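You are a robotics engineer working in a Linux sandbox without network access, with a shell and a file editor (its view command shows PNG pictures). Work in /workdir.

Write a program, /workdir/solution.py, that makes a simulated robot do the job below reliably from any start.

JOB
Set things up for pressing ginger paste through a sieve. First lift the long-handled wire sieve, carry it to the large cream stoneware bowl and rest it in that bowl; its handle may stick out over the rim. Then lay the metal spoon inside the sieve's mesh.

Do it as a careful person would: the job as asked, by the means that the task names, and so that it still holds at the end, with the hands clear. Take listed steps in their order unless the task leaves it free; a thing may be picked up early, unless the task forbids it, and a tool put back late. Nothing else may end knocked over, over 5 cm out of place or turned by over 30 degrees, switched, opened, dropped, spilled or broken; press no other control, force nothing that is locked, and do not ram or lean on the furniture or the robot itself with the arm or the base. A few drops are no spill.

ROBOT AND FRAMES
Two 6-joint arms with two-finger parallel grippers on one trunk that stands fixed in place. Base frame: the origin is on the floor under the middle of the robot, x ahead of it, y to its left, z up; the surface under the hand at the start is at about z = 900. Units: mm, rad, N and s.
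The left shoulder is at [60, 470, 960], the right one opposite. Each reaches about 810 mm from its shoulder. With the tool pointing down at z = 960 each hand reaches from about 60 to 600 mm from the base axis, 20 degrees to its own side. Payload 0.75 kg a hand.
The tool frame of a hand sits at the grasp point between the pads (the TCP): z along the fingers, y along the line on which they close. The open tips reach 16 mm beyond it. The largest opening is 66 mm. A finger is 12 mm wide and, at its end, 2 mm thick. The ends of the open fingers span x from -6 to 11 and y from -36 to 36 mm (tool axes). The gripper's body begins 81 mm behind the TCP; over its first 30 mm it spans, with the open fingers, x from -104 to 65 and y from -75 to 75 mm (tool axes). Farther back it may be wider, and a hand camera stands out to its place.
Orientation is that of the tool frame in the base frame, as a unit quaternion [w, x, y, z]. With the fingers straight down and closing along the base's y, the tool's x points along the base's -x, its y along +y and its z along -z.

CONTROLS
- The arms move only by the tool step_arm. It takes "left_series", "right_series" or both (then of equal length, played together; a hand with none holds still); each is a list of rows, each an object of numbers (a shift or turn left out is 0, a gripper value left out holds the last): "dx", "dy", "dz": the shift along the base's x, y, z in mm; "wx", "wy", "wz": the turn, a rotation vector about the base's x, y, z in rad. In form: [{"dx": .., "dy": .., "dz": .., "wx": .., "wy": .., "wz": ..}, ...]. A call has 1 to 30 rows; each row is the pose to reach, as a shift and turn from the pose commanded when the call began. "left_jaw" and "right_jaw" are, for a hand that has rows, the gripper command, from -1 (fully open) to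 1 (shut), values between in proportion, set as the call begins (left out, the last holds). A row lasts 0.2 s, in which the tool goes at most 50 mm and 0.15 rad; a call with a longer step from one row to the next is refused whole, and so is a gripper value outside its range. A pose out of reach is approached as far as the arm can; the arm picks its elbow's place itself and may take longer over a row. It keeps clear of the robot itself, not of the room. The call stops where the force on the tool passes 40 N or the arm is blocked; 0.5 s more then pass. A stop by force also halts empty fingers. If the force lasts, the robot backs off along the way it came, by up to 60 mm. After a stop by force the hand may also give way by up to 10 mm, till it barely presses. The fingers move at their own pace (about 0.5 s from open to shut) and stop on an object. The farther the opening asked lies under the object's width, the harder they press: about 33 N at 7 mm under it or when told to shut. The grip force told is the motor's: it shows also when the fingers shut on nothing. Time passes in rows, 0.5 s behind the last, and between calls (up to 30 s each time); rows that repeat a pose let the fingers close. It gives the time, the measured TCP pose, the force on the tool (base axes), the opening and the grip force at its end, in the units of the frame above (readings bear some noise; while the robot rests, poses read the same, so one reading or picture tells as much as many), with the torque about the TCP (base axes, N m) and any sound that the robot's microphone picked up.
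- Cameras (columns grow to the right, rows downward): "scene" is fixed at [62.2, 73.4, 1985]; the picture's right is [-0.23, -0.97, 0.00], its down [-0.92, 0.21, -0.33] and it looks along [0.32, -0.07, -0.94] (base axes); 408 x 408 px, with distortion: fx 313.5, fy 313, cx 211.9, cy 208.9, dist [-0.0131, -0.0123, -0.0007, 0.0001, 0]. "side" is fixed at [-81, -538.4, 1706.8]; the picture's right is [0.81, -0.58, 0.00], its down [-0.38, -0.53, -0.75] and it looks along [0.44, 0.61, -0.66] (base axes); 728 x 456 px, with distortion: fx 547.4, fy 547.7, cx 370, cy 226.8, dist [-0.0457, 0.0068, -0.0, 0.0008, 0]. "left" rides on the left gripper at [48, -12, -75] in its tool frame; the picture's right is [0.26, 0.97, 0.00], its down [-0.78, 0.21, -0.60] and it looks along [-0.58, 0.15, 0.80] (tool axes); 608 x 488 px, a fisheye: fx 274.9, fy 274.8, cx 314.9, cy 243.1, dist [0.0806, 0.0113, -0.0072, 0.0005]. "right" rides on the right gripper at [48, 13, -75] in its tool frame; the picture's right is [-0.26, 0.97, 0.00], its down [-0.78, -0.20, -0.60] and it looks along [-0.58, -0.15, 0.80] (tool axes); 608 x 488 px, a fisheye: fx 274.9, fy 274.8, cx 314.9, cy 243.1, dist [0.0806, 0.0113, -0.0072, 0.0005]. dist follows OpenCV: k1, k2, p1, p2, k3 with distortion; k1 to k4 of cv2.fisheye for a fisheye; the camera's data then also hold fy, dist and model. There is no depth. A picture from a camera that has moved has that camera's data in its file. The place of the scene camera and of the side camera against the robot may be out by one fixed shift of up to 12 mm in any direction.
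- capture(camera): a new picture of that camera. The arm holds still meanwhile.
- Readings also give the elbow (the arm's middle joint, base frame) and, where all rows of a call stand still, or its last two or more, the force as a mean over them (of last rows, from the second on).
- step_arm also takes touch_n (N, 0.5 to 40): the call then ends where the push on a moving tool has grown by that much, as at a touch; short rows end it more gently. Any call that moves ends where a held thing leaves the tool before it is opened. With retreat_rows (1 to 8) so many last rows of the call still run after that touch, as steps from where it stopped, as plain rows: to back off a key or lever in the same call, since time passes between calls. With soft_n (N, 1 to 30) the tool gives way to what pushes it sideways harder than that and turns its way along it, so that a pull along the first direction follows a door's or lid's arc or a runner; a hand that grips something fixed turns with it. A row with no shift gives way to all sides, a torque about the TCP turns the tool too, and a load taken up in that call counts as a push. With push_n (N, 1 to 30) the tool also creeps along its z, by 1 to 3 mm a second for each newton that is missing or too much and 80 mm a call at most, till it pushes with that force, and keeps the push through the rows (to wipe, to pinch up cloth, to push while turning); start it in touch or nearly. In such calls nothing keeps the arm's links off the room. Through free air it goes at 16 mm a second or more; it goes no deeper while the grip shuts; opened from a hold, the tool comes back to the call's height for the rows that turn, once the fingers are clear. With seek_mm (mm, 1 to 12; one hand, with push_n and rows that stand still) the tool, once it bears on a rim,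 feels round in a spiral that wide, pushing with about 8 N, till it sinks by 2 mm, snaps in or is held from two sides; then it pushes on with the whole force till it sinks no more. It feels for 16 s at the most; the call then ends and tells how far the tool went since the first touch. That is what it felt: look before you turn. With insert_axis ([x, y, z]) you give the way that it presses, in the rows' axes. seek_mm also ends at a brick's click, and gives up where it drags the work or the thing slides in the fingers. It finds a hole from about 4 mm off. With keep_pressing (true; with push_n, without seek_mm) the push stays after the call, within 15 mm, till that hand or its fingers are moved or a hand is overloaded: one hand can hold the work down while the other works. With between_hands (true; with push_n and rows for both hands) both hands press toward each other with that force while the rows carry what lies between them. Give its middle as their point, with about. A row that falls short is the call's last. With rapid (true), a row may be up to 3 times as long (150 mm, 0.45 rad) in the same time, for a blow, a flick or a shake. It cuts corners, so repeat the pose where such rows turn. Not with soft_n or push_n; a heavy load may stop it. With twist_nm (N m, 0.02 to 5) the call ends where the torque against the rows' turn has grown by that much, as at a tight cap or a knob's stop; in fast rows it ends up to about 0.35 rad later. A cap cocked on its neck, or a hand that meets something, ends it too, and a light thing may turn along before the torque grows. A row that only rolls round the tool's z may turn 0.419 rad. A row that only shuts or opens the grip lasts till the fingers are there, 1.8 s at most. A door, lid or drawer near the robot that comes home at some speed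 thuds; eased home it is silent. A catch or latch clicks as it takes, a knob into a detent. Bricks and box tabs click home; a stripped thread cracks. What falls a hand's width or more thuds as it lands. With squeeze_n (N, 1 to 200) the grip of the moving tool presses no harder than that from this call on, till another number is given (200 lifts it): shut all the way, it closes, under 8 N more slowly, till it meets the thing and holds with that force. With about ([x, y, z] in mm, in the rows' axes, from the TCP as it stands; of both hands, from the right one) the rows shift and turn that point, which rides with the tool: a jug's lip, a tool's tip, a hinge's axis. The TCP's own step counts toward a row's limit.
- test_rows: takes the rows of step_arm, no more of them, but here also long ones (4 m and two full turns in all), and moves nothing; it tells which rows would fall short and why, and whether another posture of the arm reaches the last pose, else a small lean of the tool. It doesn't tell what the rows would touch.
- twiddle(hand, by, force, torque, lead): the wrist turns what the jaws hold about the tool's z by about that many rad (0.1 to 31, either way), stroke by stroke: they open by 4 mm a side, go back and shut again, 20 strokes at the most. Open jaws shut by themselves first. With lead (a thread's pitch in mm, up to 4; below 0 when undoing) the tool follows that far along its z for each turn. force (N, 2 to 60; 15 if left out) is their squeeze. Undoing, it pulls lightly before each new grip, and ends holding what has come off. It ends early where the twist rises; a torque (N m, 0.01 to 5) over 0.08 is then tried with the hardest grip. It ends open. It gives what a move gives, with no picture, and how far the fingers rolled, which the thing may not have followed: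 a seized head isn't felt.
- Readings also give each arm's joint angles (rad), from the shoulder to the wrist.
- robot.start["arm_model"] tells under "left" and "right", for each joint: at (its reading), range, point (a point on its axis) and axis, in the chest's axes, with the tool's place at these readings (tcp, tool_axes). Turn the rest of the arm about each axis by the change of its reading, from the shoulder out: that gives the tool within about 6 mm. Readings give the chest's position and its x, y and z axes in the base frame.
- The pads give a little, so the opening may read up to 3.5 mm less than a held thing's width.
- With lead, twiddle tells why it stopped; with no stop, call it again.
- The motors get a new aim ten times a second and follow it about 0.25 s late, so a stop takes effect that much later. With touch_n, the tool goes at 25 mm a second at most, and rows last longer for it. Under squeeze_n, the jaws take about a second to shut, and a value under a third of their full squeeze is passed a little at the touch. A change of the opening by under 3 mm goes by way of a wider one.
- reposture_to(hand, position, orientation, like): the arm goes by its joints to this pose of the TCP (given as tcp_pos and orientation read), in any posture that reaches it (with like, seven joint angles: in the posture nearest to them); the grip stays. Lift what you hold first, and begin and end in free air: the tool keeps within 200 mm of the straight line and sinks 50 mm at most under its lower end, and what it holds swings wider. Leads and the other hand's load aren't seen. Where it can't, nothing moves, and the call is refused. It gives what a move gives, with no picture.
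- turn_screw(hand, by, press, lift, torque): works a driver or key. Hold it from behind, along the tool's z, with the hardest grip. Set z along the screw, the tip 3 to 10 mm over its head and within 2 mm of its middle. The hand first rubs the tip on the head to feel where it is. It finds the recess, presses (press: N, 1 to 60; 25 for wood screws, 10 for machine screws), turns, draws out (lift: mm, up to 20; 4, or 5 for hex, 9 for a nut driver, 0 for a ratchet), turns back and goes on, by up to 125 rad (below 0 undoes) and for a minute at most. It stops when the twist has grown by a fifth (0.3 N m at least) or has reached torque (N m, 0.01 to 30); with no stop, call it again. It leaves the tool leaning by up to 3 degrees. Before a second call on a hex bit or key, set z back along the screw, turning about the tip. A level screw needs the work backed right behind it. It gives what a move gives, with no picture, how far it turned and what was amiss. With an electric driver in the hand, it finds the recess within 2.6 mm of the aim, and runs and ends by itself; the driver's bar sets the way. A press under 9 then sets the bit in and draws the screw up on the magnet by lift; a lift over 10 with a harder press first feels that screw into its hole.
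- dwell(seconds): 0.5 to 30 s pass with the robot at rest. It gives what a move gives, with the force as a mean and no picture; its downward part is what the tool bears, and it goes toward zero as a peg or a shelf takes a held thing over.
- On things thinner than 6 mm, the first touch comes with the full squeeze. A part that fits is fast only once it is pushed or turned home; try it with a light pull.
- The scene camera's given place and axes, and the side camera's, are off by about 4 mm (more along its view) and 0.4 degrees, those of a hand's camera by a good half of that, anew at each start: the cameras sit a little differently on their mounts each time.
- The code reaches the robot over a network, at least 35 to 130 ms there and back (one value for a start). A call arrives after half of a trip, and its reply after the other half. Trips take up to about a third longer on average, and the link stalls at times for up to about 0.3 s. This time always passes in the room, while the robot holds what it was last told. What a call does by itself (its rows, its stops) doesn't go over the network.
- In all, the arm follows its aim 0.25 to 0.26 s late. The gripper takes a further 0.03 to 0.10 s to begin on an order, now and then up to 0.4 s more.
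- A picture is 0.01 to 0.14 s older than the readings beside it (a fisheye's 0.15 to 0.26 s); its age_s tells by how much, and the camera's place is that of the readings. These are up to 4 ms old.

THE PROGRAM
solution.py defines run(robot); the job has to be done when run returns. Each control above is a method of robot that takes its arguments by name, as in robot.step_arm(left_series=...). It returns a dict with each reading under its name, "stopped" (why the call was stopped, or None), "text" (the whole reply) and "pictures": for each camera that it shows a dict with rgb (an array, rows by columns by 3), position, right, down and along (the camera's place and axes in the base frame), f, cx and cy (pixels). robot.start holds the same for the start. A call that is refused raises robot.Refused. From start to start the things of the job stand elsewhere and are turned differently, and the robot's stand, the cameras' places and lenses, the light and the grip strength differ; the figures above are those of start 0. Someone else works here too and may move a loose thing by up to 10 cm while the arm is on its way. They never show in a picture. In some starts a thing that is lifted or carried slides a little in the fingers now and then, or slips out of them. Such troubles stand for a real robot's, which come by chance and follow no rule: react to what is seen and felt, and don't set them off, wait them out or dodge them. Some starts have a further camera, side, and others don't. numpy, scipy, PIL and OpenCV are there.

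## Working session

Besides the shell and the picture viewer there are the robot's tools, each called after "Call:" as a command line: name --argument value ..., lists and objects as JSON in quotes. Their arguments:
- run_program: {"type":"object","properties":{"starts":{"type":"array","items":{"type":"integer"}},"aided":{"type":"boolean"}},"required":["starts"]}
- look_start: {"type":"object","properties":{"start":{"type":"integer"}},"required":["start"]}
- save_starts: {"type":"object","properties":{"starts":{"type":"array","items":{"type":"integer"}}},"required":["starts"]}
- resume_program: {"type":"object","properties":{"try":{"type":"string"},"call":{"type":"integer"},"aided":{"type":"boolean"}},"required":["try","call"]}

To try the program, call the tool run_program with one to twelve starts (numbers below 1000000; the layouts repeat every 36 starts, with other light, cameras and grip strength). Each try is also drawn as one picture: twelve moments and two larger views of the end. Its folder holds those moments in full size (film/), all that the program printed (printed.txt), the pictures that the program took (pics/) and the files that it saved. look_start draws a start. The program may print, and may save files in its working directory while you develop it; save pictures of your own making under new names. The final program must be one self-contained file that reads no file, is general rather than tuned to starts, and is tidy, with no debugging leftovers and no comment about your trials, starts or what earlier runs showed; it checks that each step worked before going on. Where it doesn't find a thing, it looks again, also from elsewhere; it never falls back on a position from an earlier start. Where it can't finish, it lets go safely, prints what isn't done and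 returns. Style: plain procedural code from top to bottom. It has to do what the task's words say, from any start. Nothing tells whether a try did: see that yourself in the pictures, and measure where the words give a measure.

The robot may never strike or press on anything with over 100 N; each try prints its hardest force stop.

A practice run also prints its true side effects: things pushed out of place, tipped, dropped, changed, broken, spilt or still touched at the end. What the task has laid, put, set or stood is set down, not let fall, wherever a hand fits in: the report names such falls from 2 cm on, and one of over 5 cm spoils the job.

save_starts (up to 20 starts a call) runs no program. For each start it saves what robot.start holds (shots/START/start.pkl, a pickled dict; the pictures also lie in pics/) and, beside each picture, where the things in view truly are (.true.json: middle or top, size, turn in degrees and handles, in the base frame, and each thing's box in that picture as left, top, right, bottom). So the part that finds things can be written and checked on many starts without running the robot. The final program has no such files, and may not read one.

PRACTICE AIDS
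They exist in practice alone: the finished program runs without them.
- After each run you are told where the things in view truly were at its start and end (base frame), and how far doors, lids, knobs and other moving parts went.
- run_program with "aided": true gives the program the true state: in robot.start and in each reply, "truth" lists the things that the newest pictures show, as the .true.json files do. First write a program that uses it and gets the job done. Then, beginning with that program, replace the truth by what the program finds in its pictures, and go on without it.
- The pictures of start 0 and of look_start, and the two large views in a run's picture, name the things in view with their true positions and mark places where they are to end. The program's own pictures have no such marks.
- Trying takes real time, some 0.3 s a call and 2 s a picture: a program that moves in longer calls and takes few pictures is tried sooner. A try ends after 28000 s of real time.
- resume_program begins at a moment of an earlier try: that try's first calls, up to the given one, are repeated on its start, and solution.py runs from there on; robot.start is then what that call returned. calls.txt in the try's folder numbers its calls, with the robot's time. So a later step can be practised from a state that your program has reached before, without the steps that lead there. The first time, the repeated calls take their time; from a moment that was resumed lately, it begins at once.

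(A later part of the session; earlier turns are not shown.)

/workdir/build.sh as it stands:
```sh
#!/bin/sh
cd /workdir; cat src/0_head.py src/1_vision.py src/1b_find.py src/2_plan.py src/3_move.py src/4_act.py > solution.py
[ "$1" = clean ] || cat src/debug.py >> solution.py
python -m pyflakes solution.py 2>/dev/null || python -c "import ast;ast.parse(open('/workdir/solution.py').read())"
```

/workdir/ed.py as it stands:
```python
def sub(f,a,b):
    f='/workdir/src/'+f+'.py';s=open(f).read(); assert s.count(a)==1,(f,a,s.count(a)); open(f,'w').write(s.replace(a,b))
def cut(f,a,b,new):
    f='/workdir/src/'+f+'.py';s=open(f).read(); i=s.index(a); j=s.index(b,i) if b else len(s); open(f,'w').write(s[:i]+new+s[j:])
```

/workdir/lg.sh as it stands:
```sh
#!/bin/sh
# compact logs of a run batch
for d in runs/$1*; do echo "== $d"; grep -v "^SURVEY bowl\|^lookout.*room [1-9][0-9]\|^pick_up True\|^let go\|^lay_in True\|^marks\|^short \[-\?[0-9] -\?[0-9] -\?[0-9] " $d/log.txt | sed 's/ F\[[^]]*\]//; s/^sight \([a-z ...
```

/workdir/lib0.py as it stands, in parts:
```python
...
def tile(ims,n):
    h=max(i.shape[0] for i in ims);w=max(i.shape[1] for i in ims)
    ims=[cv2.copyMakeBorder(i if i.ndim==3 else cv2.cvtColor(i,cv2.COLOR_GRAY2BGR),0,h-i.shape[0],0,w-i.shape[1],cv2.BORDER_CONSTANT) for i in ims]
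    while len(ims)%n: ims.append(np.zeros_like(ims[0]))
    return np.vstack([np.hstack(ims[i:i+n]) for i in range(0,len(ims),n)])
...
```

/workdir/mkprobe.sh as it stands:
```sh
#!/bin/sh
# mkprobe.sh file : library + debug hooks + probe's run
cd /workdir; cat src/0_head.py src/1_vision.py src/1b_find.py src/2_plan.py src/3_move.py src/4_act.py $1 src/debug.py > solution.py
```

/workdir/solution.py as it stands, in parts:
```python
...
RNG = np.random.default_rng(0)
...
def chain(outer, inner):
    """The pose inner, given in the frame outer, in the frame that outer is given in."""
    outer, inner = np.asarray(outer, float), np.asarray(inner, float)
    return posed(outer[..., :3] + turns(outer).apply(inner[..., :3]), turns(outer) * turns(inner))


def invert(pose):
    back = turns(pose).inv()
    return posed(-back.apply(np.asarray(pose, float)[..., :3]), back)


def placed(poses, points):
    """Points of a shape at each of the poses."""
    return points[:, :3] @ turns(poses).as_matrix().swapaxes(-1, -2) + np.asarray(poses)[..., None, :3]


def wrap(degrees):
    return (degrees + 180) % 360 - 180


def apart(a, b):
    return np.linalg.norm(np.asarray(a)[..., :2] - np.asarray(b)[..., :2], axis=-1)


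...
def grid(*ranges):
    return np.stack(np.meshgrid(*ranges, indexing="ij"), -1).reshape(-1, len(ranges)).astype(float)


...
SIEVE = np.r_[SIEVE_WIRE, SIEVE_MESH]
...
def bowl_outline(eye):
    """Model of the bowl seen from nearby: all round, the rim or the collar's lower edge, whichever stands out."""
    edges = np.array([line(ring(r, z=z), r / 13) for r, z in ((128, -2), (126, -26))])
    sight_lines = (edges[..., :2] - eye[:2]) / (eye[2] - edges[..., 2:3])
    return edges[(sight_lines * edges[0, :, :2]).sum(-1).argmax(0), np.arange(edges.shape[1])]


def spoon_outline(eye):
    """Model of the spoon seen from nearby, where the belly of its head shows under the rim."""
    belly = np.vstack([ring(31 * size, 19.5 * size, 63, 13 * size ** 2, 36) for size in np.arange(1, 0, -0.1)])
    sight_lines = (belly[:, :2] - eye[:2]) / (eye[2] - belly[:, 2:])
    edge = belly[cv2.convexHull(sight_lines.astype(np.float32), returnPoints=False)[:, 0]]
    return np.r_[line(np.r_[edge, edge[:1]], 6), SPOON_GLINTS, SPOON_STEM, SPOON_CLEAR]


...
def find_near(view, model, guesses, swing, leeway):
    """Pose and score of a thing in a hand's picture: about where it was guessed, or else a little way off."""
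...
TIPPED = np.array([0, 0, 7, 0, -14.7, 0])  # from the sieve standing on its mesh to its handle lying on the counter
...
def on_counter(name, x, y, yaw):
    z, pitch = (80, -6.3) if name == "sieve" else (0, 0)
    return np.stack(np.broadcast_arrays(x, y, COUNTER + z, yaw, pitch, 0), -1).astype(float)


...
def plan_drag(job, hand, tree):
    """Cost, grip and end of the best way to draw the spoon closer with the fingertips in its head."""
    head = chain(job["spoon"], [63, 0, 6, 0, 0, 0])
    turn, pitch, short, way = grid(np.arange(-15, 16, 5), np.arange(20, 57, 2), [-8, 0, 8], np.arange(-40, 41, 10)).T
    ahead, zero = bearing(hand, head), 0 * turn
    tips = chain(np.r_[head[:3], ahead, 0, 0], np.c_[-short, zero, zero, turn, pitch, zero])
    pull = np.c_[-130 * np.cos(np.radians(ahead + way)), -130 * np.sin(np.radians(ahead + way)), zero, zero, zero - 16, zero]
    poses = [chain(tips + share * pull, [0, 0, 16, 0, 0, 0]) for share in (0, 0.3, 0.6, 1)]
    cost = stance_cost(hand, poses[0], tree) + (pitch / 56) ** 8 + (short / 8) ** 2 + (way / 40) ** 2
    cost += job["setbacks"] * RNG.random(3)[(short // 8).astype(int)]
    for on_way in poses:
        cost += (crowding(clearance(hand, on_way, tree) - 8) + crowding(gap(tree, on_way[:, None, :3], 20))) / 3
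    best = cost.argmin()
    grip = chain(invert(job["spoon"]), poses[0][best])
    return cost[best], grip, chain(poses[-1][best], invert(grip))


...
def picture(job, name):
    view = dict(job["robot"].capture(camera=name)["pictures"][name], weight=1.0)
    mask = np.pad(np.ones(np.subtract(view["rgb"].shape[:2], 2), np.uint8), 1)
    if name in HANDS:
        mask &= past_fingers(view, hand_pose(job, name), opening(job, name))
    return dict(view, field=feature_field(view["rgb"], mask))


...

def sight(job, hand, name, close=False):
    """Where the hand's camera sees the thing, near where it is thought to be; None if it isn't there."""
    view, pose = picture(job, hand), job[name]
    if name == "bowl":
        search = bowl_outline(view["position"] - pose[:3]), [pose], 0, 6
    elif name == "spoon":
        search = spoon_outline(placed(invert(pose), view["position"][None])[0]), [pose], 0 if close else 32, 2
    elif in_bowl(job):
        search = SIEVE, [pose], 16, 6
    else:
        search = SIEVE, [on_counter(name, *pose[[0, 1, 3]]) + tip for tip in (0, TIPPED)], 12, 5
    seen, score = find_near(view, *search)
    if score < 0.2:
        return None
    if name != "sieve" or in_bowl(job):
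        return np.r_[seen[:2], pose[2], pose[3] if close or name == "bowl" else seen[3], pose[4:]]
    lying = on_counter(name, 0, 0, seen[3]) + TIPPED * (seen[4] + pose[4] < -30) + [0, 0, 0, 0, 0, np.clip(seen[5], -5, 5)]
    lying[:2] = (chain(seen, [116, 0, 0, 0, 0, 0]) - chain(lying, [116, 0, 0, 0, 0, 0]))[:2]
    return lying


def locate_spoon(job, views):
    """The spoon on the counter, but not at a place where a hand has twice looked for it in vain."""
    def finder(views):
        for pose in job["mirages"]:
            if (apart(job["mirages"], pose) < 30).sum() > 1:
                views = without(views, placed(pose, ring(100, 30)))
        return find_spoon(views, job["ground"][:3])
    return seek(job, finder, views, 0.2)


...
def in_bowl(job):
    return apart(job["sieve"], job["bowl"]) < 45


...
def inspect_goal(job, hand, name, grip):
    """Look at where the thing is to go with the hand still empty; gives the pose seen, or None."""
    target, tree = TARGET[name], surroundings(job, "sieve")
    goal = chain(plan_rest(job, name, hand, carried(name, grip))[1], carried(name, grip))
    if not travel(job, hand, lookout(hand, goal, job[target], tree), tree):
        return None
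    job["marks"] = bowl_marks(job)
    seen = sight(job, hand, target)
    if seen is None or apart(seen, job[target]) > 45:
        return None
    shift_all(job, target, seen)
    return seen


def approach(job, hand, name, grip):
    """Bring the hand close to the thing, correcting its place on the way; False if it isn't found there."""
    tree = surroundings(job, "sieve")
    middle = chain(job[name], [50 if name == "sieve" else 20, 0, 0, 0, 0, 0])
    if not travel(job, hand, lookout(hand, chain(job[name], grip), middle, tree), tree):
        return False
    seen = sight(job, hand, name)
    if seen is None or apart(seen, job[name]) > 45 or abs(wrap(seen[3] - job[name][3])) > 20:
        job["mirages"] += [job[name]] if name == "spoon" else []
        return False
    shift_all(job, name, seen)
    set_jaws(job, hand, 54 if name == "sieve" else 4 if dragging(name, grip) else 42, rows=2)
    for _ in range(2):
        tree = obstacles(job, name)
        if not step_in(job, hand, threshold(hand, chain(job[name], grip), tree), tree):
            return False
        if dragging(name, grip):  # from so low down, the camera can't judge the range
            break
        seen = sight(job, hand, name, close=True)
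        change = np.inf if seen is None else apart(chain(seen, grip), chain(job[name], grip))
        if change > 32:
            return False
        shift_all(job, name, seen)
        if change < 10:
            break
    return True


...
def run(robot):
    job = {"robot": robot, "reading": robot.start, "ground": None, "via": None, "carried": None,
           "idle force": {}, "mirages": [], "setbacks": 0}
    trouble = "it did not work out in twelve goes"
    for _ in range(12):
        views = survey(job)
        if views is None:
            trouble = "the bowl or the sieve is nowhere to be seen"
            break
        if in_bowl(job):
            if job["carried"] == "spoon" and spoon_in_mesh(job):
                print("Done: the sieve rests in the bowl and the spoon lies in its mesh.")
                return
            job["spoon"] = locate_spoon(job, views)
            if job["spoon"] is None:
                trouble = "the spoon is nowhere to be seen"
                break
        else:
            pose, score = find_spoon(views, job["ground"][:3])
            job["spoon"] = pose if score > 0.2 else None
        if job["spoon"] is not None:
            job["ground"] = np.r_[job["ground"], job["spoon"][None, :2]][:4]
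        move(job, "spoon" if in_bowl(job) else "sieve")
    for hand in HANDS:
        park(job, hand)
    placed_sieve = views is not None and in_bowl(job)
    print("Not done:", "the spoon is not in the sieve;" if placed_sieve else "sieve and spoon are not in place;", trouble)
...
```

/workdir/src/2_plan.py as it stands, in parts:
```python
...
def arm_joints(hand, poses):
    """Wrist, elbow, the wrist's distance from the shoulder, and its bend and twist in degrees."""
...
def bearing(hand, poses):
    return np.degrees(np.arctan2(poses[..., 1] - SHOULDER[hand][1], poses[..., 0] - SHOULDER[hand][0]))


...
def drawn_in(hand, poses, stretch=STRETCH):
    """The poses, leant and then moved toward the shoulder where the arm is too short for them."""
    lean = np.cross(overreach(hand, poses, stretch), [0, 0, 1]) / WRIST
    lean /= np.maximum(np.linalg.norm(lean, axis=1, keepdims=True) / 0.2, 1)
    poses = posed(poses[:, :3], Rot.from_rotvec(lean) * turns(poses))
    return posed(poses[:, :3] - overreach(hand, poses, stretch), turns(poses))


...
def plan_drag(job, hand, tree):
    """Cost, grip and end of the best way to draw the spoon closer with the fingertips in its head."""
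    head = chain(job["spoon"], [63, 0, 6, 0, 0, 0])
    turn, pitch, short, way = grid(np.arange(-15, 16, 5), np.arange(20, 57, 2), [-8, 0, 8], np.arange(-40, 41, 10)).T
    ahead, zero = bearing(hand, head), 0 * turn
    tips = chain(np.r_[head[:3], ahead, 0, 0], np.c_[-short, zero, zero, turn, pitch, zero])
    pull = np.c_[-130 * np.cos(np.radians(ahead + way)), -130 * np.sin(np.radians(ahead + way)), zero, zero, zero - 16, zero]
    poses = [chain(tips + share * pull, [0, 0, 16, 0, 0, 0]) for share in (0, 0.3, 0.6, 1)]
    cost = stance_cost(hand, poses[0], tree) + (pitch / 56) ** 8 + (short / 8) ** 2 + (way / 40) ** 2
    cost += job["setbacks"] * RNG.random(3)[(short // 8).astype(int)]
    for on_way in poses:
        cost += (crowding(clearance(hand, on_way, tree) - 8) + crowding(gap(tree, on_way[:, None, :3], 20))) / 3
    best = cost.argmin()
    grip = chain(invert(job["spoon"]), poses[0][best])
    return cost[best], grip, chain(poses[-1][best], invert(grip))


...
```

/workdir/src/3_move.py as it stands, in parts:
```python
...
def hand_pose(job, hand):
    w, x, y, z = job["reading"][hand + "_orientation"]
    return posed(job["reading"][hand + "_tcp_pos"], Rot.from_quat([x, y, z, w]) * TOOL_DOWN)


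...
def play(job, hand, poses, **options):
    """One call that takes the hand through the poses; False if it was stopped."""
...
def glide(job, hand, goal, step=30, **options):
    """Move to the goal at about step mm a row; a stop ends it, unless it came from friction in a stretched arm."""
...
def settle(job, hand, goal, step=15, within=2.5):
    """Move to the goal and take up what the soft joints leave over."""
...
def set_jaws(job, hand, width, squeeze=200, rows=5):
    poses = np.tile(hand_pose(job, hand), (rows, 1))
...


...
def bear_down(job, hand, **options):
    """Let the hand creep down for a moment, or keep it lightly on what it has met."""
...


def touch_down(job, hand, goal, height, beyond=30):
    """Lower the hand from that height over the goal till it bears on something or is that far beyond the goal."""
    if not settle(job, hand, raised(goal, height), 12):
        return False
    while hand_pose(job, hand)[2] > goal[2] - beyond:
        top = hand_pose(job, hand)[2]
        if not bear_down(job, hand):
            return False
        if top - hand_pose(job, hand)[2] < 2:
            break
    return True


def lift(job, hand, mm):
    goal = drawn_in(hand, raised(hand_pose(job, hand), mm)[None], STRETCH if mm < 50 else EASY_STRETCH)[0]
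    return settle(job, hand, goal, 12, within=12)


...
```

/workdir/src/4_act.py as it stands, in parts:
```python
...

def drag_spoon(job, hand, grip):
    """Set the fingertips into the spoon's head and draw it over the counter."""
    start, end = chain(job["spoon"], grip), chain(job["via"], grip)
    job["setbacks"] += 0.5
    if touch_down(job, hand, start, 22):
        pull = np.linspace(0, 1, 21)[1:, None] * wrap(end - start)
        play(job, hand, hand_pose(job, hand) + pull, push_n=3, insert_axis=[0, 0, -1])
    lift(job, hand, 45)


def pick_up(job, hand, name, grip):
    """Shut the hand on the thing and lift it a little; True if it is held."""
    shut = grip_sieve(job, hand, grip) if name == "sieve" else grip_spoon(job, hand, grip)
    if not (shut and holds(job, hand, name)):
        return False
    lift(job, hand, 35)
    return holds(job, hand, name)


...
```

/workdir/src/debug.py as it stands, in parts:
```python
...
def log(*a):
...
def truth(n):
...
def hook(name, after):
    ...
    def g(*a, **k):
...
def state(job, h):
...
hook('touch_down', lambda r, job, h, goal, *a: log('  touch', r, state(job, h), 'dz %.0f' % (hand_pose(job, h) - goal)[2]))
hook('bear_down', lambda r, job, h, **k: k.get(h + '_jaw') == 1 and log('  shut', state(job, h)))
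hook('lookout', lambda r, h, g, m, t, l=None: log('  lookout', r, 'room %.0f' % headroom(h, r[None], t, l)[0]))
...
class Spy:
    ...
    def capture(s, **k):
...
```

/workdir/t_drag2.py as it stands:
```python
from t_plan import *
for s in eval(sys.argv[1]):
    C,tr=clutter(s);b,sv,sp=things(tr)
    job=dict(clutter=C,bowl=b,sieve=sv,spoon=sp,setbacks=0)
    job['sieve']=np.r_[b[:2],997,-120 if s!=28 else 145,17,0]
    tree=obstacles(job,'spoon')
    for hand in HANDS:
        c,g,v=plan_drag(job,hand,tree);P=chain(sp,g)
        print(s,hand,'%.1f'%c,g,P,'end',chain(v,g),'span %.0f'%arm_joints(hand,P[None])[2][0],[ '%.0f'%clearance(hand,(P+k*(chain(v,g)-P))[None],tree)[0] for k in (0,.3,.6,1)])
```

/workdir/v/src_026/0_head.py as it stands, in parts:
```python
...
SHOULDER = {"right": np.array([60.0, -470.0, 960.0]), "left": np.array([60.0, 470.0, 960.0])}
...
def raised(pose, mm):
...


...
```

View /workdir/v/a.png

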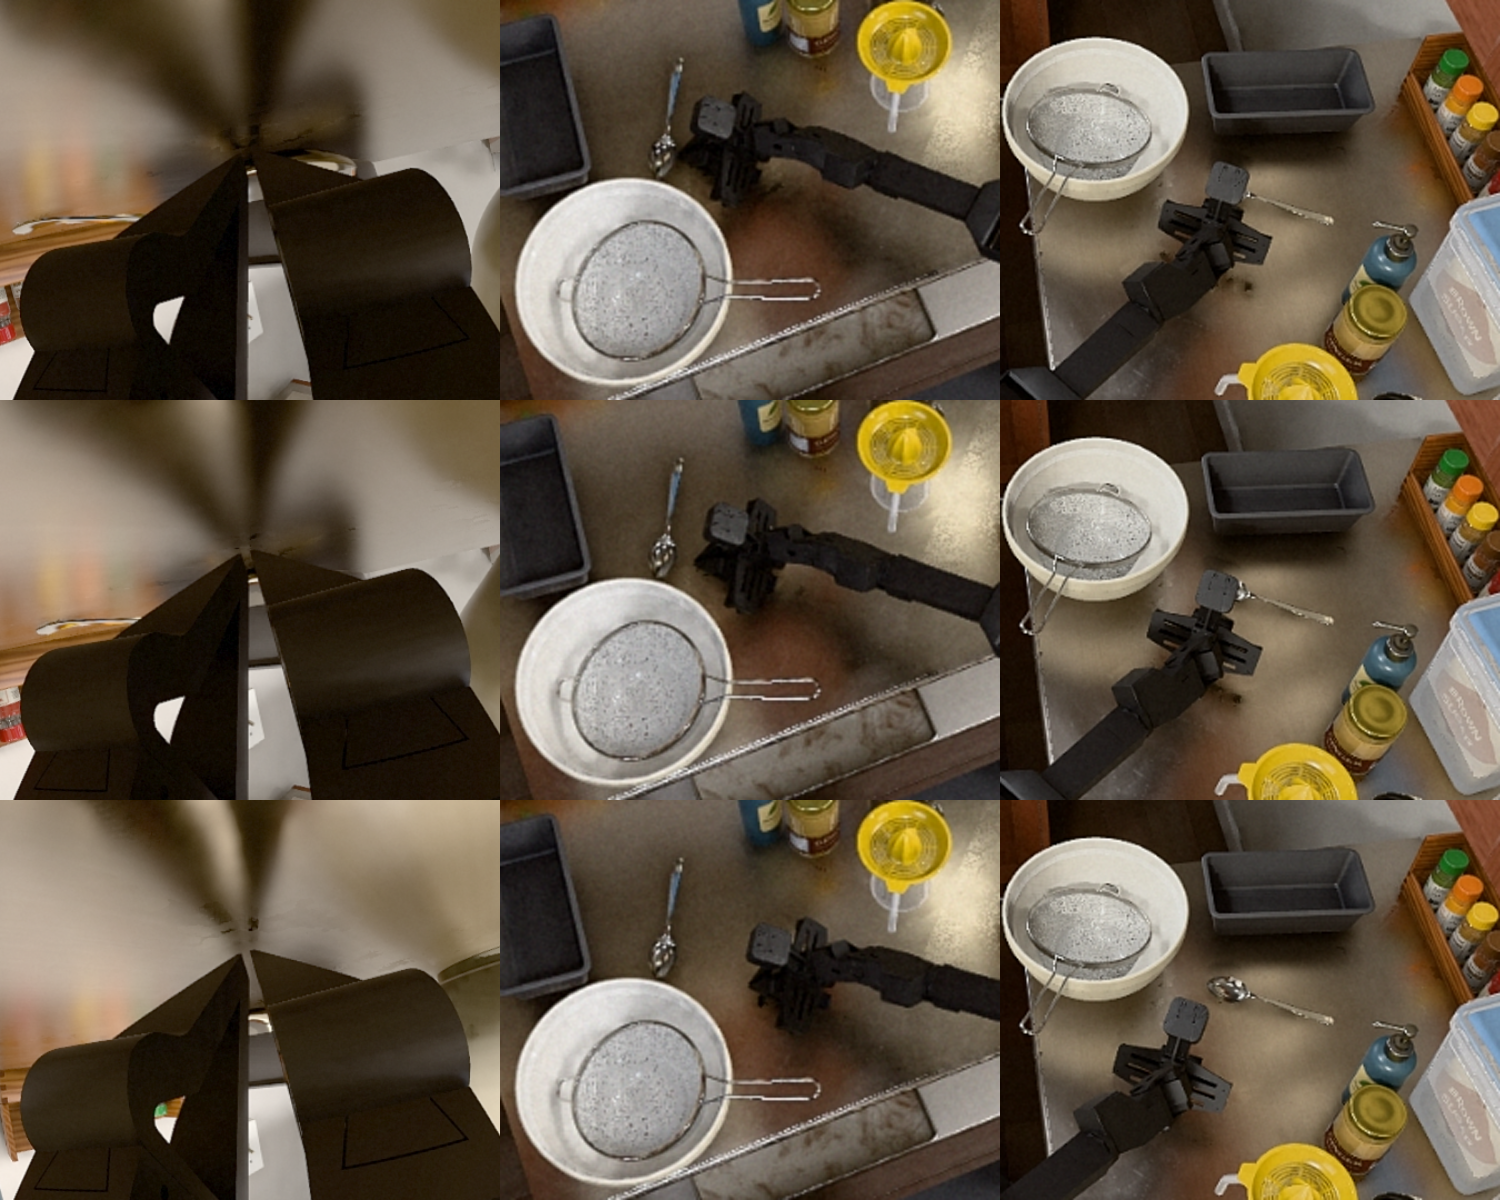

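```bash
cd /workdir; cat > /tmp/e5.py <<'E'
from ed import *
sub('2_plan','''    turn, pitch, short, way = grid(np.arange(-15, 16, 5), np.arange(20, 57, 2), [-8, 0, 8], np.arange(-40, 41, 10)).T''',
'''    turn, pitch, short, way = grid(np.arange(-15, 16, 5), np.arange(20, 57, 2), [0, 6, 12, 18], np.arange(-40, 41, 10)).T''')
sub('2_plan','np.c_[-short, zero, zero, turn, pitch, zero]','np.c_[18 - short, zero, zero, turn, pitch, zero]')
sub('2_plan','''    cost += job["setbacks"] * RNG.random(3)[(short // 8).astype(int)]
''','')
cut('4_act','def sight(','def locate_spoon(','''def sight(job, hand, name, swing, anchor=0):
    """Where the hand's camera sees the thing, near where it is thought to be; None if it isn't there.

    The pose fits best at anchor mm along the thing; its yaw may differ by swing degrees from what was thought.
    """
    view, pose = picture(job, hand), job[name]
    lying = name == "sieve" and not in_bowl(job)
    if name == "bowl":
        search = bowl_outline(view["position"] - pose[:3]), [pose], swing, 6
    elif name == "spoon":
        search = spoon_outline(placed(invert(pose), view["position"][None])[0]), [pose], swing, 2
    elif lying:
        search = SIEVE, [on_counter(name, *pose[[0, 1, 3]]) + tip for tip in (0, TIPPED)], swing, 5
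    else:
        search = SIEVE, [pose], swing, 6
    seen, score = find_near(view, *search)
    if score < 0.2 or (swing and abs(wrap(seen[3] - pose[3])) > 20):
        return None
    if lying:
        tipped = seen[4] + pose[4] < -30
        pose = on_counter(name, 0, 0, seen[3]) + TIPPED * tipped + [0, 0, 0, 0, 0, np.clip(seen[5], -5, 5)]
    elif name == "sieve":
        pose = np.r_[pose[:3], seen[3], pose[4:]]
    at = [anchor, 0, 0, 0, 0, 0]
    return pose + (chain(seen, at) - chain(pose, at)) * [1, 1, 0, 0, 0, 0]


''')
sub('4_act','seen = sight(job, hand, target)','seen = sight(job, hand, target, 16 if target == "sieve" else 0)')
sub('4_act','''    seen = sight(job, hand, name)
    if seen is None or apart(seen, job[name]) > 45 or abs(wrap(seen[3] - job[name][3])) > 20:''','''    seen = sight(job, hand, name, 12 if name == "sieve" else 32, grip[0])
    if seen is None or apart(seen, job[name]) > 45:''')
sub('4_act','seen = sight(job, hand, name, close=True)','seen = sight(job, hand, name, 12 if name == "sieve" else 0, grip[0])')
E
python /tmp/e5.py && ./build.sh && OMP_NUM_THREADS=1 python t_drag2.py "[15,22,28]" | grep right; sed -i 's/for _ in range(12):/for _ in range(5):/' solution.py
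```

```text
15 right 3.4 [  61.    2.   15. -100.   56.   -0.] [590.  52. 915.  55.  56.  -0.] end [499. -37. 918.  55.  40.  -0.] span 585 ['26', '31', '38', '38']
22 right 1.1 [  60.   -5.   16. -119.   52.    0.] [585.  31. 916.  44.  52.   0.] end [479. -39. 919.  44.  36.  -0.] span 574 ['37', '38', '38', '38']
28 right 646886938.2 [ 71. -10.  15. 128.  56.  -0.] [628.  27. 915.  41.  56.  -0.] end [503.   4. 918.  41.  40.  -0.] span 593 ['-200', '26', '31', '31']
```

Call:
resume_program --try "026_start123" --call 100 --aided true

```text
start 123: the program ran to its end; ended at 470 s after 133 calls; force stops 0; side effects: none; picture: runs/032_start123/film.png
truly, at the start (base frame, mm): sieve middle [400.0, -180.0, 946.0], turned -90.0 degrees; stoneware mixing bowl middle [408.0, 153.0, 962.0], turned 91.0 degrees; spoon middle [646.0, 28.0, 909.0], turned 155.0 degrees; batter tub lid middle [473.0, -485.0, 1105.0], turned -90.0 degrees; batter tub middle [473.0, -485.0, 1003.0], turned -90.0 degrees; yellow citrus reamer middle [574.0, -287.0, 1030.0], turned -90.0 degrees; spare tub lid middle [627.0, -659.0, 1107.0], turned -90.0 degrees; juicer cup middle [566.0, -286.0, 961.0], turned -90.0 degrees; spare tub middle [627.0, -662.0, 1004.0], turned -90.0 degrees
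truly, at the end (base frame, mm): sieve middle [367.0, 81.0, 989.0], turned -117.0 degrees; stoneware mixing bowl middle [408.0, 153.0, 962.0], turned 92.0 degrees; spoon middle [646.0, 22.0, 909.0], turned 140.0 degrees; batter tub lid middle [473.0, -485.0, 1105.0], turned -90.0 degrees; batter tub middle [473.0, -485.0, 1003.0], turned -90.0 degrees; spare tub lid middle [627.0, -659.0, 1107.0], turned -90.0 degrees; yellow citrus reamer middle [574.0, -287.0, 1030.0], turned -90.0 degrees
truly, parts that move: hand soap pump slides from 0 (shut) to 12 (open) mm: -0 at the start, -0 to -0 on the way, -0 at the end; front lid clip turns from 0 (shut) to 110 (open) degrees: 0 at the start, 0 to 0 on the way, 0 at the end; left lid clip turns from 0 (shut) to 110 (open) degrees: 0 at the start, 0 to 0 on the way, 0 at the end
Not done: the spoon is not in the sieve; it did not work out in twelve goes
```

```bash
cd /workdir; ./lg.sh 032 | head -50
```

```text
== runs/032_start123
SURVEY spoon 0.61 [10 -7 -2 -0]
PLAN spoon cost 22.3 right [63 7 15 -99 56 0] via [561 -71 899 152 2 16]
  see spoon 0.44 err [-4 -8 -4 2 2 2] pic 10
touch True t224 r [581 41 915 54 57 -0] w3.2 g0 dz 0
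dragged t232 r [495 -43 958 53 42 -0] w3.2 g0 spoon [647 30 900 152 -2 17]
SURVEY spoon 0.64 [8 -7 -0 2]
PLAN spoon cost 22.6 right [63 7 15 -98 56 0] via [560 -69 899 152 2 16]
  see spoon 0.39 err [-9 -2 -3 -0 5 -18] pic 36
touch True t281 r [580 53 917 54 57 -0] w4.3 g0 dz 2
dragged t289 r [494 -30 958 54 42 0] w4.3 g0 spoon [644 23 900 146 -2 17]
SURVEY spoon 0.69 [5 -5 -3 2]
PLAN spoon cost 23.4 right [62 7 15 -89 56 -0] via [572 -89 902 143 -0 16]
  see spoon 0.39 err [-8 -6 -2 -1 4 -22] pic 63
touch True t339 r [582 49 916 54 57 0] w3.1 g0 dz 1
dragged t346 r [512 -47 959 55 42 -0] w3.1 g0 spoon [643 20 900 144 -2 14]
SURVEY spoon 0.64 [11 -10 -0 2]
PLAN spoon cost 22.7 right [62 7 15 -90 56 -0] via [559 -81 902 144 0 16]
  see spoon 0.39 err [-6 -3 -3 -1 1 -18] pic 90
touch True t396 r [583 51 916 53 57 0] w4.1 g0 dz 1
dragged t404 r [496 -32 959 54 42 0] w4.1 g0 spoon [647 24 900 142 -2 17]
SURVEY spoon 0.64 [6 -7 -2 2]
PLAN spoon cost 27.2 right [63 13 15 -91 56 -0] via [576 -89 900 140 0 16]
  see spoon 0.41 err [-7 -4 -3 -3 2 -22] pic 117
touch True t453 r [585 54 916 49 58 0] w3.1 g0 dz 1
dragged t460 r [514 -42 960 49 42 1] w3.1 g0 spoon [646 22 900 140 -2 14]
short [4 3 -11 -0 -1 -0] of [512 -44 1180 51 54 -2]
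END sieve [398 146 996 -116 16 3] spoon [646 22 900 140 -2 14] bowl [408 153]
```

```bash
cd /workdir; cat > p6.py <<'E'
STRETCH=603.
drawn_in.__defaults__=(603.,)
def run(robot):
    job={'robot':robot,'reading':robot.start};h='right'
    set_jaws(job,h,4)
    glide(job,h,np.array([500,-40,1100,52,45,0.]))
    for pitch,far,force in ((52,0,4),(52,10,4),(52,20,4),(56,25,4),(52,26,6)):
        robot.capture(camera='scene');sp=truth('spoon')*[1,1,1,1,0,0]
        head=chain(sp,[63,0,0,0,0,0]);a=bearing(h,head)
        if apart(head,SHOULDER[h])<700: break
        tip=chain(np.r_[head[:3],a,0,0],[far,0,6,8,pitch,0]);g=chain(tip,[6,0,16,0,0,0])
        settle(job,h,raised(g,45)+[-15,-15,0,0,0,0]);ok=touch_down(job,h,g,18)
        robot.capture(camera=h);robot.capture(camera='scene')
        print(pitch,far,'goal',g,'span',arm_joints(h,g[None])[2],ok,state(job,h),'spoon',sp,'->',truth('spoon'))
        ok=play(job,h,hand_pose(job,h)+np.linspace(0,1,13)[1:,None]*[-45,-45,0,0,-8,0],push_n=force,insert_axis=[0,0,-1])
        robot.capture(camera='scene');print('    ',ok,state(job,h),truth('spoon'))
        lift(job,h,45)
E
./mkprobe.sh p6.py
```

```text
(no output)
```

Call:
resume_program --try "026_start123" --call 100 --aided true

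```text
start 123: the program ran to its end; ended at 247 s after 46 calls; force stops 0; side effects: none; picture: runs/033_start123/film.png
truly, at the start (base frame, mm): sieve middle [400.0, -180.0, 946.0], turned -90.0 degrees; stoneware mixing bowl middle [408.0, 153.0, 962.0], turned 91.0 degrees; spoon middle [646.0, 28.0, 909.0], turned 155.0 degrees; batter tub lid middle [473.0, -485.0, 1105.0], turned -90.0 degrees; batter tub middle [473.0, -485.0, 1003.0], turned -90.0 degrees; yellow citrus reamer middle [574.0, -287.0, 1030.0], turned -90.0 degrees; spare tub lid middle [627.0, -659.0, 1107.0], turned -90.0 degrees; juicer cup middle [566.0, -286.0, 961.0], turned -90.0 degrees; spare tub middle [627.0, -662.0, 1004.0], turned -90.0 degrees
truly, at the end (base frame, mm): sieve middle [367.0, 81.0, 989.0], turned -117.0 degrees; stoneware mixing bowl middle [408.0, 153.0, 962.0], turned 92.0 degrees; spoon middle [588.0, -43.0, 909.0], turned 129.0 degrees; hand soap bottle middle [733.0, -140.0, 986.0], turned -65.0 degrees; loaf tin middle [710.0, 200.0, 935.0], turned -6.0 degrees; ginger paste jar middle [694.0, -203.0, 962.0], turned -70.0 degrees; hand soap pump middle [725.0, -136.0, 1091.0], slid to -0.0 (shut 0.0, open 12.0); gold jar lid middle [694.0, -203.0, 1022.0], turned -70.0 degrees; juicer cup middle [566.0, -286.0, 961.0], turned -90.0 degrees; yellow citrus reamer middle [574.0, -287.0, 1030.0], turned -90.0 degrees; left lid clip middle [841.0, -119.0, 1100.0], turned to 0.0 degrees (shut 0.0, open 110.0); front lid clip middle [788.0, -216.0, 1100.0], turned to 0.0 degrees (shut 0.0, open 110.0); brown sugar bag middle [844.0, -209.0, 992.0], turned -83.0 degrees; steel milk jug middle [669.0, -336.0, 947.0], turned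 -150.0 degrees; tall food box middle [852.0, -208.0, 1007.0], turned -83.0 degrees; blue cleaning cloth middle [845.0, -214.0, 1121.0], its own corners [[876.0, -132.0, 1129.0], [880.0, -136.0, 1128.0], [797.0, -145.0, 1122.0], [800.0, -143.0, 1123.0]], 18% lying open
truly, parts that move: hand soap pump slides from 0 (shut) to 12 (open) mm: -0 at the start, -0 to -0 on the way, -0 at the end; front lid clip turns from 0 (shut) to 110 (open) degrees: 0 at the start, 0 to 0 on the way, 0 at the end; left lid clip turns from 0 (shut) to 110 (open) degrees: 0 at the start, 0 to 0 on the way, 0 at the end
52 0 goal [584.  48. 921.  53.  52.  -0.] span [587.] True t205 r [586.  49. 917.  53.  53.  -0.] w4.0 g0 F[8. 6. 8.] spoon [646.  28. 900. 155.   0.   0.] -> [646.  27. 900. 154.  -2.  13.]
     True t208 r [545.   6. 914.  53.  46.  -0.] w4.0 g0 F[22. 18.  6.] [642.  18. 900. 147.   0.   4.]
52 10 goal [591.  52. 921.  53.  52.  -0.] span [595.] True t223 r [592.  54. 918.  52.  53.  -0.] w4.0 g0 F[8. 7. 8.] spoon [642.  18. 900. 147.   0.   0.] -> [643.  19. 900. 147.  -2.   7.]
     True t226 r [551.  12. 914.  52.  46.  -0.] w4.0 g0 F[21. 18.  7.] [633.   1. 900. 136.  -2.  14.]
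52 20 goal [597.  52. 921.  52.  52.  -0.] span [599.] True t241 r [599.  53. 918.  52.  53.  -0.] w4.0 g0 F[10.  7.  8.] spoon [633.   1. 900. 136.  -0.   0.] -> [637.   6. 900. 136.  -2.  17.]
     True t244 r [555.  11. 917.  52.  46.  -0.] w4.0 g0 F[19. 16.  9.] [591. -40. 900. 129.  -2.  16.]
```

```bash
cd /workdir; grep STOP runs/033*/log.txt | cut -c1-130; python - <<'E'
import cv2,numpy as np,glob
from lib0 import tile
fs=sorted(glob.glob('runs/033_start123/pics/*.png'))
ims=[]
for i,f in enumerate(fs):
    if 'right' in f and int(f.split('/')[-1][:3])>135:
        h=cv2.imread(f);a=cv2.imread(fs[i+1]);h=(255*(h/255.)**.6).astype(np.uint8)
        ims+=[cv2.resize(h[130:280,210:435],(450,300),interpolation=cv2.INTER_CUBIC),cv2.resize(a[125:200,85:197],(450,300),interpolation=cv2.INTER_CUBIC)]
print(len(ims));cv2.imwrite('v/a.png',tile(ims[-10:],4))
E
```

```text
6
```

View /workdir/v/a.png

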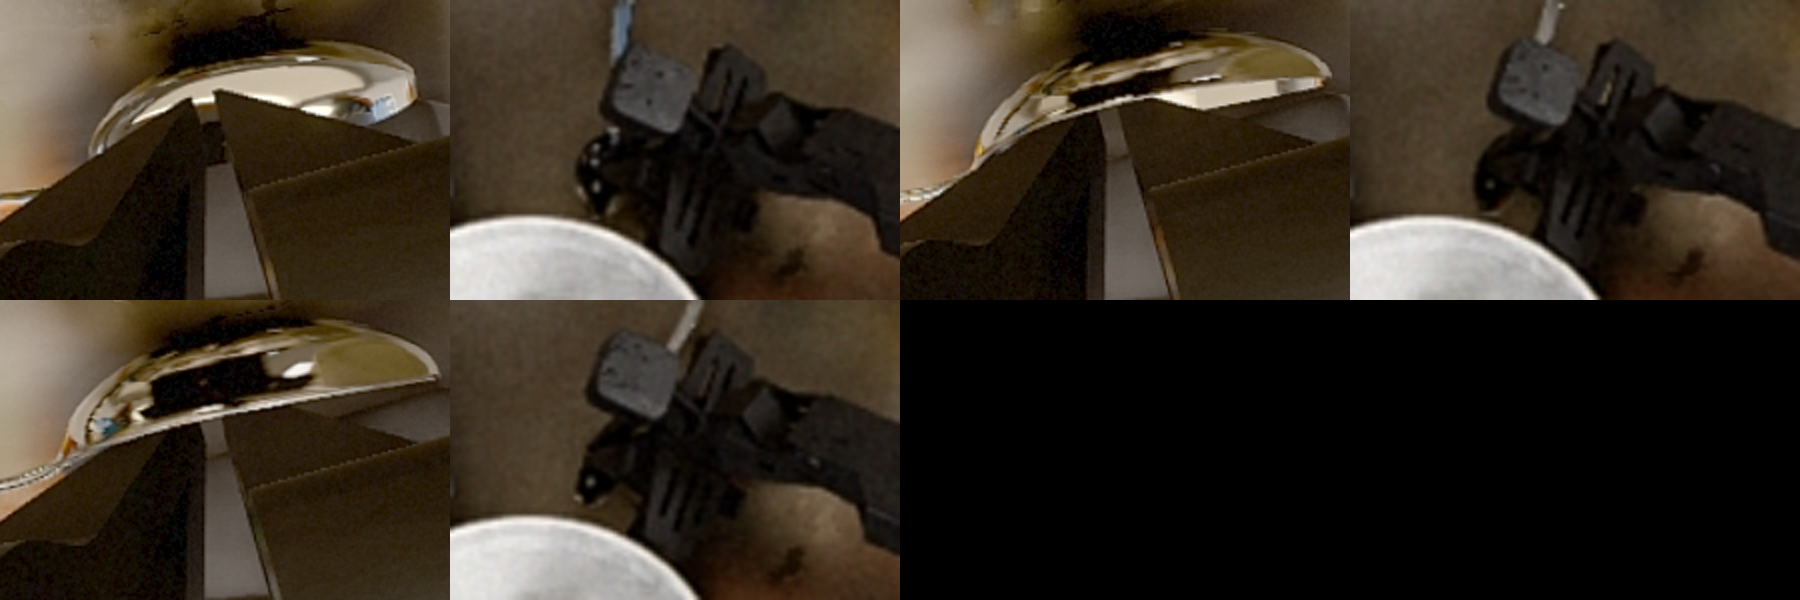

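```bash
cd /workdir; cat > /tmp/e6.py <<'E'
from ed import *
sub('2_plan','np.arange(20, 57, 2), [0, 6, 12, 18], np.arange(-40, 41, 10)).T','np.arange(20, 57, 2), np.arange(0, 31, 5), np.arange(-40, 41, 10)).T')
sub('2_plan','(pitch / 56) ** 8 + (short / 8) ** 2 + (way / 40) ** 2','(pitch / 56) ** 8 + short / 8 + (way / 40) ** 2')
sub('2_plan','np.c_[18 - short, zero','np.c_[16 - short, zero')
cut('3_move','def touch_down(','def lift(','''def sink(job, hand, lowest):
    """Let the hand creep down till it bears on something or has come to the lowest height."""
    while hand_pose(job, hand)[2] > lowest:
        top = hand_pose(job, hand)[2]
        if not bear_down(job, hand):
            return False
        if top - hand_pose(job, hand)[2] < 2:
            break
    return True


def touch_down(job, hand, goal, height, beyond=30):
    """Lower the hand from that height over the goal till it bears on something or is that far beyond the goal."""
    return settle(job, hand, raised(goal, height), 12) and sink(job, hand, goal[2] - beyond)


''')
cut('4_act','def drag_spoon(','def pick_up(','''def drag_spoon(job, hand, grip):
    """Stretch the arm right out, set the fingertips into the far half of the spoon's head and draw it closer."""
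    start, end = chain(job["spoon"], grip), chain(job["via"], grip)
    farther = 14 * (start - np.r_[SHOULDER[hand], 0, 0, 0]) * [1, 1, 0, 0, 0, 0] / apart(start, SHOULDER[hand])
    shares = np.linspace(0, 1, 21)[1:, None]
    if settle(job, hand, raised(start, 20), 12):
        play(job, hand, hand_pose(job, hand) + np.minimum(5 * shares[:6], 1) * farther)
        if sink(job, hand, start[2] - 15):
            play(job, hand, hand_pose(job, hand) + shares * wrap(end - start), push_n=4, insert_axis=[0, 0, -1])
    lift(job, hand, 45)


''')
sub('debug',"hook('bear_down'","hook('sink', lambda r, job, h, z: job.get('via') is not None and abs(job['via'][4]) + abs(job['via'][5]) > 8 and log('  sunk', r, state(job, h)))\nhook('bear_down'")
E
python /tmp/e6.py && ./build.sh && OMP_NUM_THREADS=1 python t_drag2.py "[15,22,28]" | grep right;  OMP_NUM_THREADS=1 python t_plan2.py "[15,22,28]"
```

```text
15 right 3.3 [  62.    3.   15. -100.   56.   -0.] [589.  52. 915.  55.  56.  -0.] end [498. -38. 918.  55.  40.  -0.] span 584 ['27', '31', '38', '38']
22 right 1.0 [  61.   -3.   16. -119.   52.    0.] [583.  30. 916.  44.  52.   0.] end [477. -40. 919.  44.  36.  -0.] span 572 ['37', '38', '38', '37']
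28 right 6.7 [ 76. -18.  15. 123.  56.   0.] [621.  22. 915.  36.  56.   0.] end [496.  -1. 918.  36.  40.   0.] span 585 ['28', '27', '29', '34']
15 D=714 14.0s
   sieve 1.0 right s116 y180 t22 room 33 -> rest [-120.   22.    0.] hand [1035.   60.   23.    0.] room 28
   spoon 10.3 right s62 y-100 t56 room 27 -> VIA [553. -65. 155.]
   spoon 5.9 right s10 y200 t44 room 28 -> VIA [407. -81. -66.]
   spoon 0.9 left s10 y0 t32 room 23 -> rest [170. -28.   4.] hand [993.  48. -13.  -0.] room 37
22 D=725 14.8s
   sieve 1.7 right s116 y180 t22 room 33 -> rest [-120.   22.    0.] hand [1035.   60.   23.    0.] room 28
   spoon 7.6 right s61 y-119 t52 room 37 -> VIA [531. -65. 162.]
   spoon 4.9 right s10 y190 t36 room 38 -> VIA [380. -62. -83.]
   spoon 0.7 left s10 y0 t24 room 26 -> rest [160. -28.   8.] hand [993.  35. -20.   0.] room 37
28 D=793 14.1s
   sieve 2.8 right s116 y180 t22 room 33 -> VIA [452. -26. 178.]
   sieve 0.2 left s116 y180 t22 room 38 -> rest [145.  25.   0.] hand [1041.  -35.   20.    0.] room 33
   spoon 13.0 right s76 y123 t56 room 28 -> VIA [505.  72. -86.]
   spoon 6.5 right s20 y160 t52 room 23 -> VIA [406.  -4. -97.]
   spoon 0.4 left s10 y0 t24 room 28 -> rest [-180.  -28.   -0.] hand [993. -35. -21.  -0.] room 37
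```

```bash
cd /workdir; python - <<'E'
from ed import *
sub('4_act','for _ in range(12):','for _ in range(16):')
sub('4_act','in twelve goes','in sixteen goes')
E
./build.sh
```

```text
(no output)
```

Call:
run_program --starts '[122,123,130,136]' --aided true

```text
start 122: the program ran to its end; ended at 268 s after 148 calls; force stops 0; side effects: juicer cup was pushed out of place; reamer was pushed out of place; picture: runs/034_start122/film.png
truly, at the start (base frame, mm): sieve middle [400.0, -180.0, 946.0], turned -90.0 degrees; stoneware mixing bowl middle [450.0, 120.0, 962.0], turned -90.0 degrees; spoon middle [642.0, -52.0, 909.0], turned 5.0 degrees; batter tub lid middle [473.0, -485.0, 1105.0], turned -90.0 degrees; batter tub middle [473.0, -485.0, 1003.0], turned -90.0 degrees; yellow citrus reamer middle [574.0, -287.0, 1030.0], turned -90.0 degrees; spare tub lid middle [627.0, -659.0, 1107.0], turned -90.0 degrees; juicer cup middle [566.0, -286.0, 961.0], turned -90.0 degrees; spare tub middle [627.0, -662.0, 1004.0], turned -90.0 degrees
truly, at the end (base frame, mm): sieve middle [398.0, 45.0, 991.0], turned -127.0 degrees; stoneware mixing bowl middle [450.0, 120.0, 962.0], turned -90.0 degrees; spoon middle [470.0, 127.0, 962.0], turned -113.0 degrees; batter tub lid middle [473.0, -485.0, 1105.0], turned -90.0 degrees; batter tub middle [473.0, -485.0, 1003.0], turned -90.0 degrees; spare tub lid middle [627.0, -659.0, 1107.0], turned -90.0 degrees; yellow citrus reamer middle [553.0, -289.0, 1030.0], turned -46.0 degrees
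truly, parts that move: hand soap pump slides from 0 (shut) to 12 (open) mm: -0 at the start, -0 to -0 on the way, -0 at the end; front lid clip turns from 0 (shut) to 110 (open) degrees: 0 at the start, 0 to 0 on the way, 0 at the end; left lid clip turns from 0 (shut) to 110 (open) degrees: 0 at the start, 0 to 0 on the way, 0 at the end
Done: the sieve rests in the bowl and the spoon lies in its mesh.

start 123: the program ran to its end; ended at 466 s after 237 calls; force stops 0; side effects: none; picture: runs/034_start123/film.png
truly, at the start (base frame, mm): sieve middle [400.0, -180.0, 946.0], turned -90.0 degrees; stoneware mixing bowl middle [408.0, 153.0, 962.0], turned 91.0 degrees; spoon middle [646.0, 28.0, 909.0], turned 155.0 degrees; batter tub lid middle [473.0, -485.0, 1105.0], turned -90.0 degrees; batter tub middle [473.0, -485.0, 1003.0], turned -90.0 degrees; yellow citrus reamer middle [574.0, -287.0, 1030.0], turned -90.0 degrees; spare tub lid middle [627.0, -659.0, 1107.0], turned -90.0 degrees; juicer cup middle [566.0, -286.0, 961.0], turned -90.0 degrees; spare tub middle [627.0, -662.0, 1004.0], turned -90.0 degrees
truly, at the end (base frame, mm): sieve middle [374.0, 81.0, 988.0], turned -128.0 degrees; stoneware mixing bowl middle [408.0, 153.0, 962.0], turned 92.0 degrees; spoon middle [377.0, 111.0, 986.0], turned 54.0 degrees; batter tub lid middle [473.0, -485.0, 1105.0], turned -90.0 degrees; batter tub middle [473.0, -485.0, 1003.0], turned -90.0 degrees; spare tub lid middle [627.0, -659.0, 1107.0], turned -90.0 degrees; yellow citrus reamer middle [574.0, -287.0, 1030.0], turned -90.0 degrees
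truly, parts that move: hand soap pump slides from 0 (shut) to 12 (open) mm: -0 at the start, -0 to -0 on the way, -0 at the end; front lid clip turns from 0 (shut) to 110 (open) degrees: 0 at the start, 0 to 0 on the way, 0 at the end; left lid clip turns from 0 (shut) to 110 (open) degrees: 0 at the start, 0 to 0 on the way, 0 at the end
Done: the sieve rests in the bowl and the spoon lies in its mesh.

start 130: the program ran to its end; ended at 358 s after 186 calls; force stops 0; side effects: sieve was let fall 4 cm into its place; picture: runs/034_start130/film.png
truly, at the start (base frame, mm): sieve middle [350.0, -130.0, 946.0], turned -90.0 degrees; stoneware mixing bowl middle [400.0, 170.0, 962.0], turned -90.0 degrees; spoon middle [641.0, 9.0, 909.0], turned 163.0 degrees; batter tub lid middle [423.0, -435.0, 1105.0], turned -90.0 degrees; batter tub middle [423.0, -435.0, 1003.0], turned -90.0 degrees; spare tub lid middle [577.0, -609.0, 1107.0], turned -90.0 degrees; spare tub middle [577.0, -612.0, 1004.0], turned -90.0 degrees; yellow citrus reamer middle [524.0, -237.0, 1030.0], turned -90.0 degrees; juicer cup middle [516.0, -236.0, 961.0], turned -90.0 degrees; steel milk jug middle [619.0, -286.0, 947.0], turned -150.0 degrees
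truly, at the end (base frame, mm): sieve middle [338.0, 147.0, 988.0], turned -114.0 degrees; stoneware mixing bowl middle [371.0, 220.0, 962.0], turned -89.0 degrees; spoon middle [345.0, 177.0, 984.0], turned 51.0 degrees; batter tub lid middle [423.0, -435.0, 1105.0], turned -90.0 degrees; batter tub middle [423.0, -435.0, 1003.0], turned -90.0 degrees; spare tub lid middle [577.0, -609.0, 1107.0], turned -90.0 degrees; spare tub middle [577.0, -612.0, 1004.0], turned -90.0 degrees; yellow citrus reamer middle [524.0, -237.0, 1030.0], turned -90.0 degrees
truly, parts that move: hand soap pump slides from 0 (shut) to 12 (open) mm: -0 at the start, -0 to -0 on the way, -0 at the end; front lid clip turns from 0 (shut) to 110 (open) degrees: 0 at the start, 0 to 0 on the way, 0 at the end; left lid clip turns from 0 (shut) to 110 (open) degrees: 0 at the start, 0 to 0 on the way, 0 at the end
Done: the sieve rests in the bowl and the spoon lies in its mesh.

start 136: the program ran to its end; ended at 577 s after 301 calls; force stops 0; side effects: sieve was let fall 3 cm into its place; picture: runs/034_start136/film.png
truly, at the start (base frame, mm): sieve middle [400.0, -80.0, 946.0], turned -90.0 degrees; stoneware mixing bowl middle [450.0, 220.0, 962.0], turned -90.0 degrees; spoon middle [635.0, 99.0, 909.0], turned -87.0 degrees; batter tub lid middle [473.0, -385.0, 1105.0], turned -90.0 degrees; batter tub middle [473.0, -385.0, 1003.0], turned -90.0 degrees; spare tub lid middle [627.0, -559.0, 1107.0], turned -90.0 degrees; spare tub middle [627.0, -562.0, 1004.0], turned -90.0 degrees; yellow citrus reamer middle [574.0, -187.0, 1030.0], turned -90.0 degrees; juicer cup middle [566.0, -186.0, 961.0], turned -90.0 degrees
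truly, at the end (base frame, mm): sieve middle [376.0, 271.0, 990.0], turned 148.0 degrees; stoneware mixing bowl middle [450.0, 221.0, 962.0], turned -93.0 degrees; spoon middle [635.0, 99.0, 909.0], turned -87.0 degrees; batter tub lid middle [473.0, -385.0, 1105.0], turned -90.0 degrees; batter tub middle [473.0, -385.0, 1003.0], turned -90.0 degrees; spare tub lid middle [627.0, -559.0, 1107.0], turned -90.0 degrees; spare tub middle [627.0, -562.0, 1004.0], turned -90.0 degrees
truly, parts that move: hand soap pump slides from 0 (shut) to 12 (open) mm: -0 at the start, -0 to -0 on the way, -0 at the end; front lid clip turns from 0 (shut) to 110 (open) degrees: 0 at the start, 0 to 0 on the way, 0 at the end; left lid clip turns from 0 (shut) to 110 (open) degrees: 0 at the start, 0 to 0 on the way, 0 at the end
Not done: the spoon is not in the sieve; the spoon is nowhere to be seen
```

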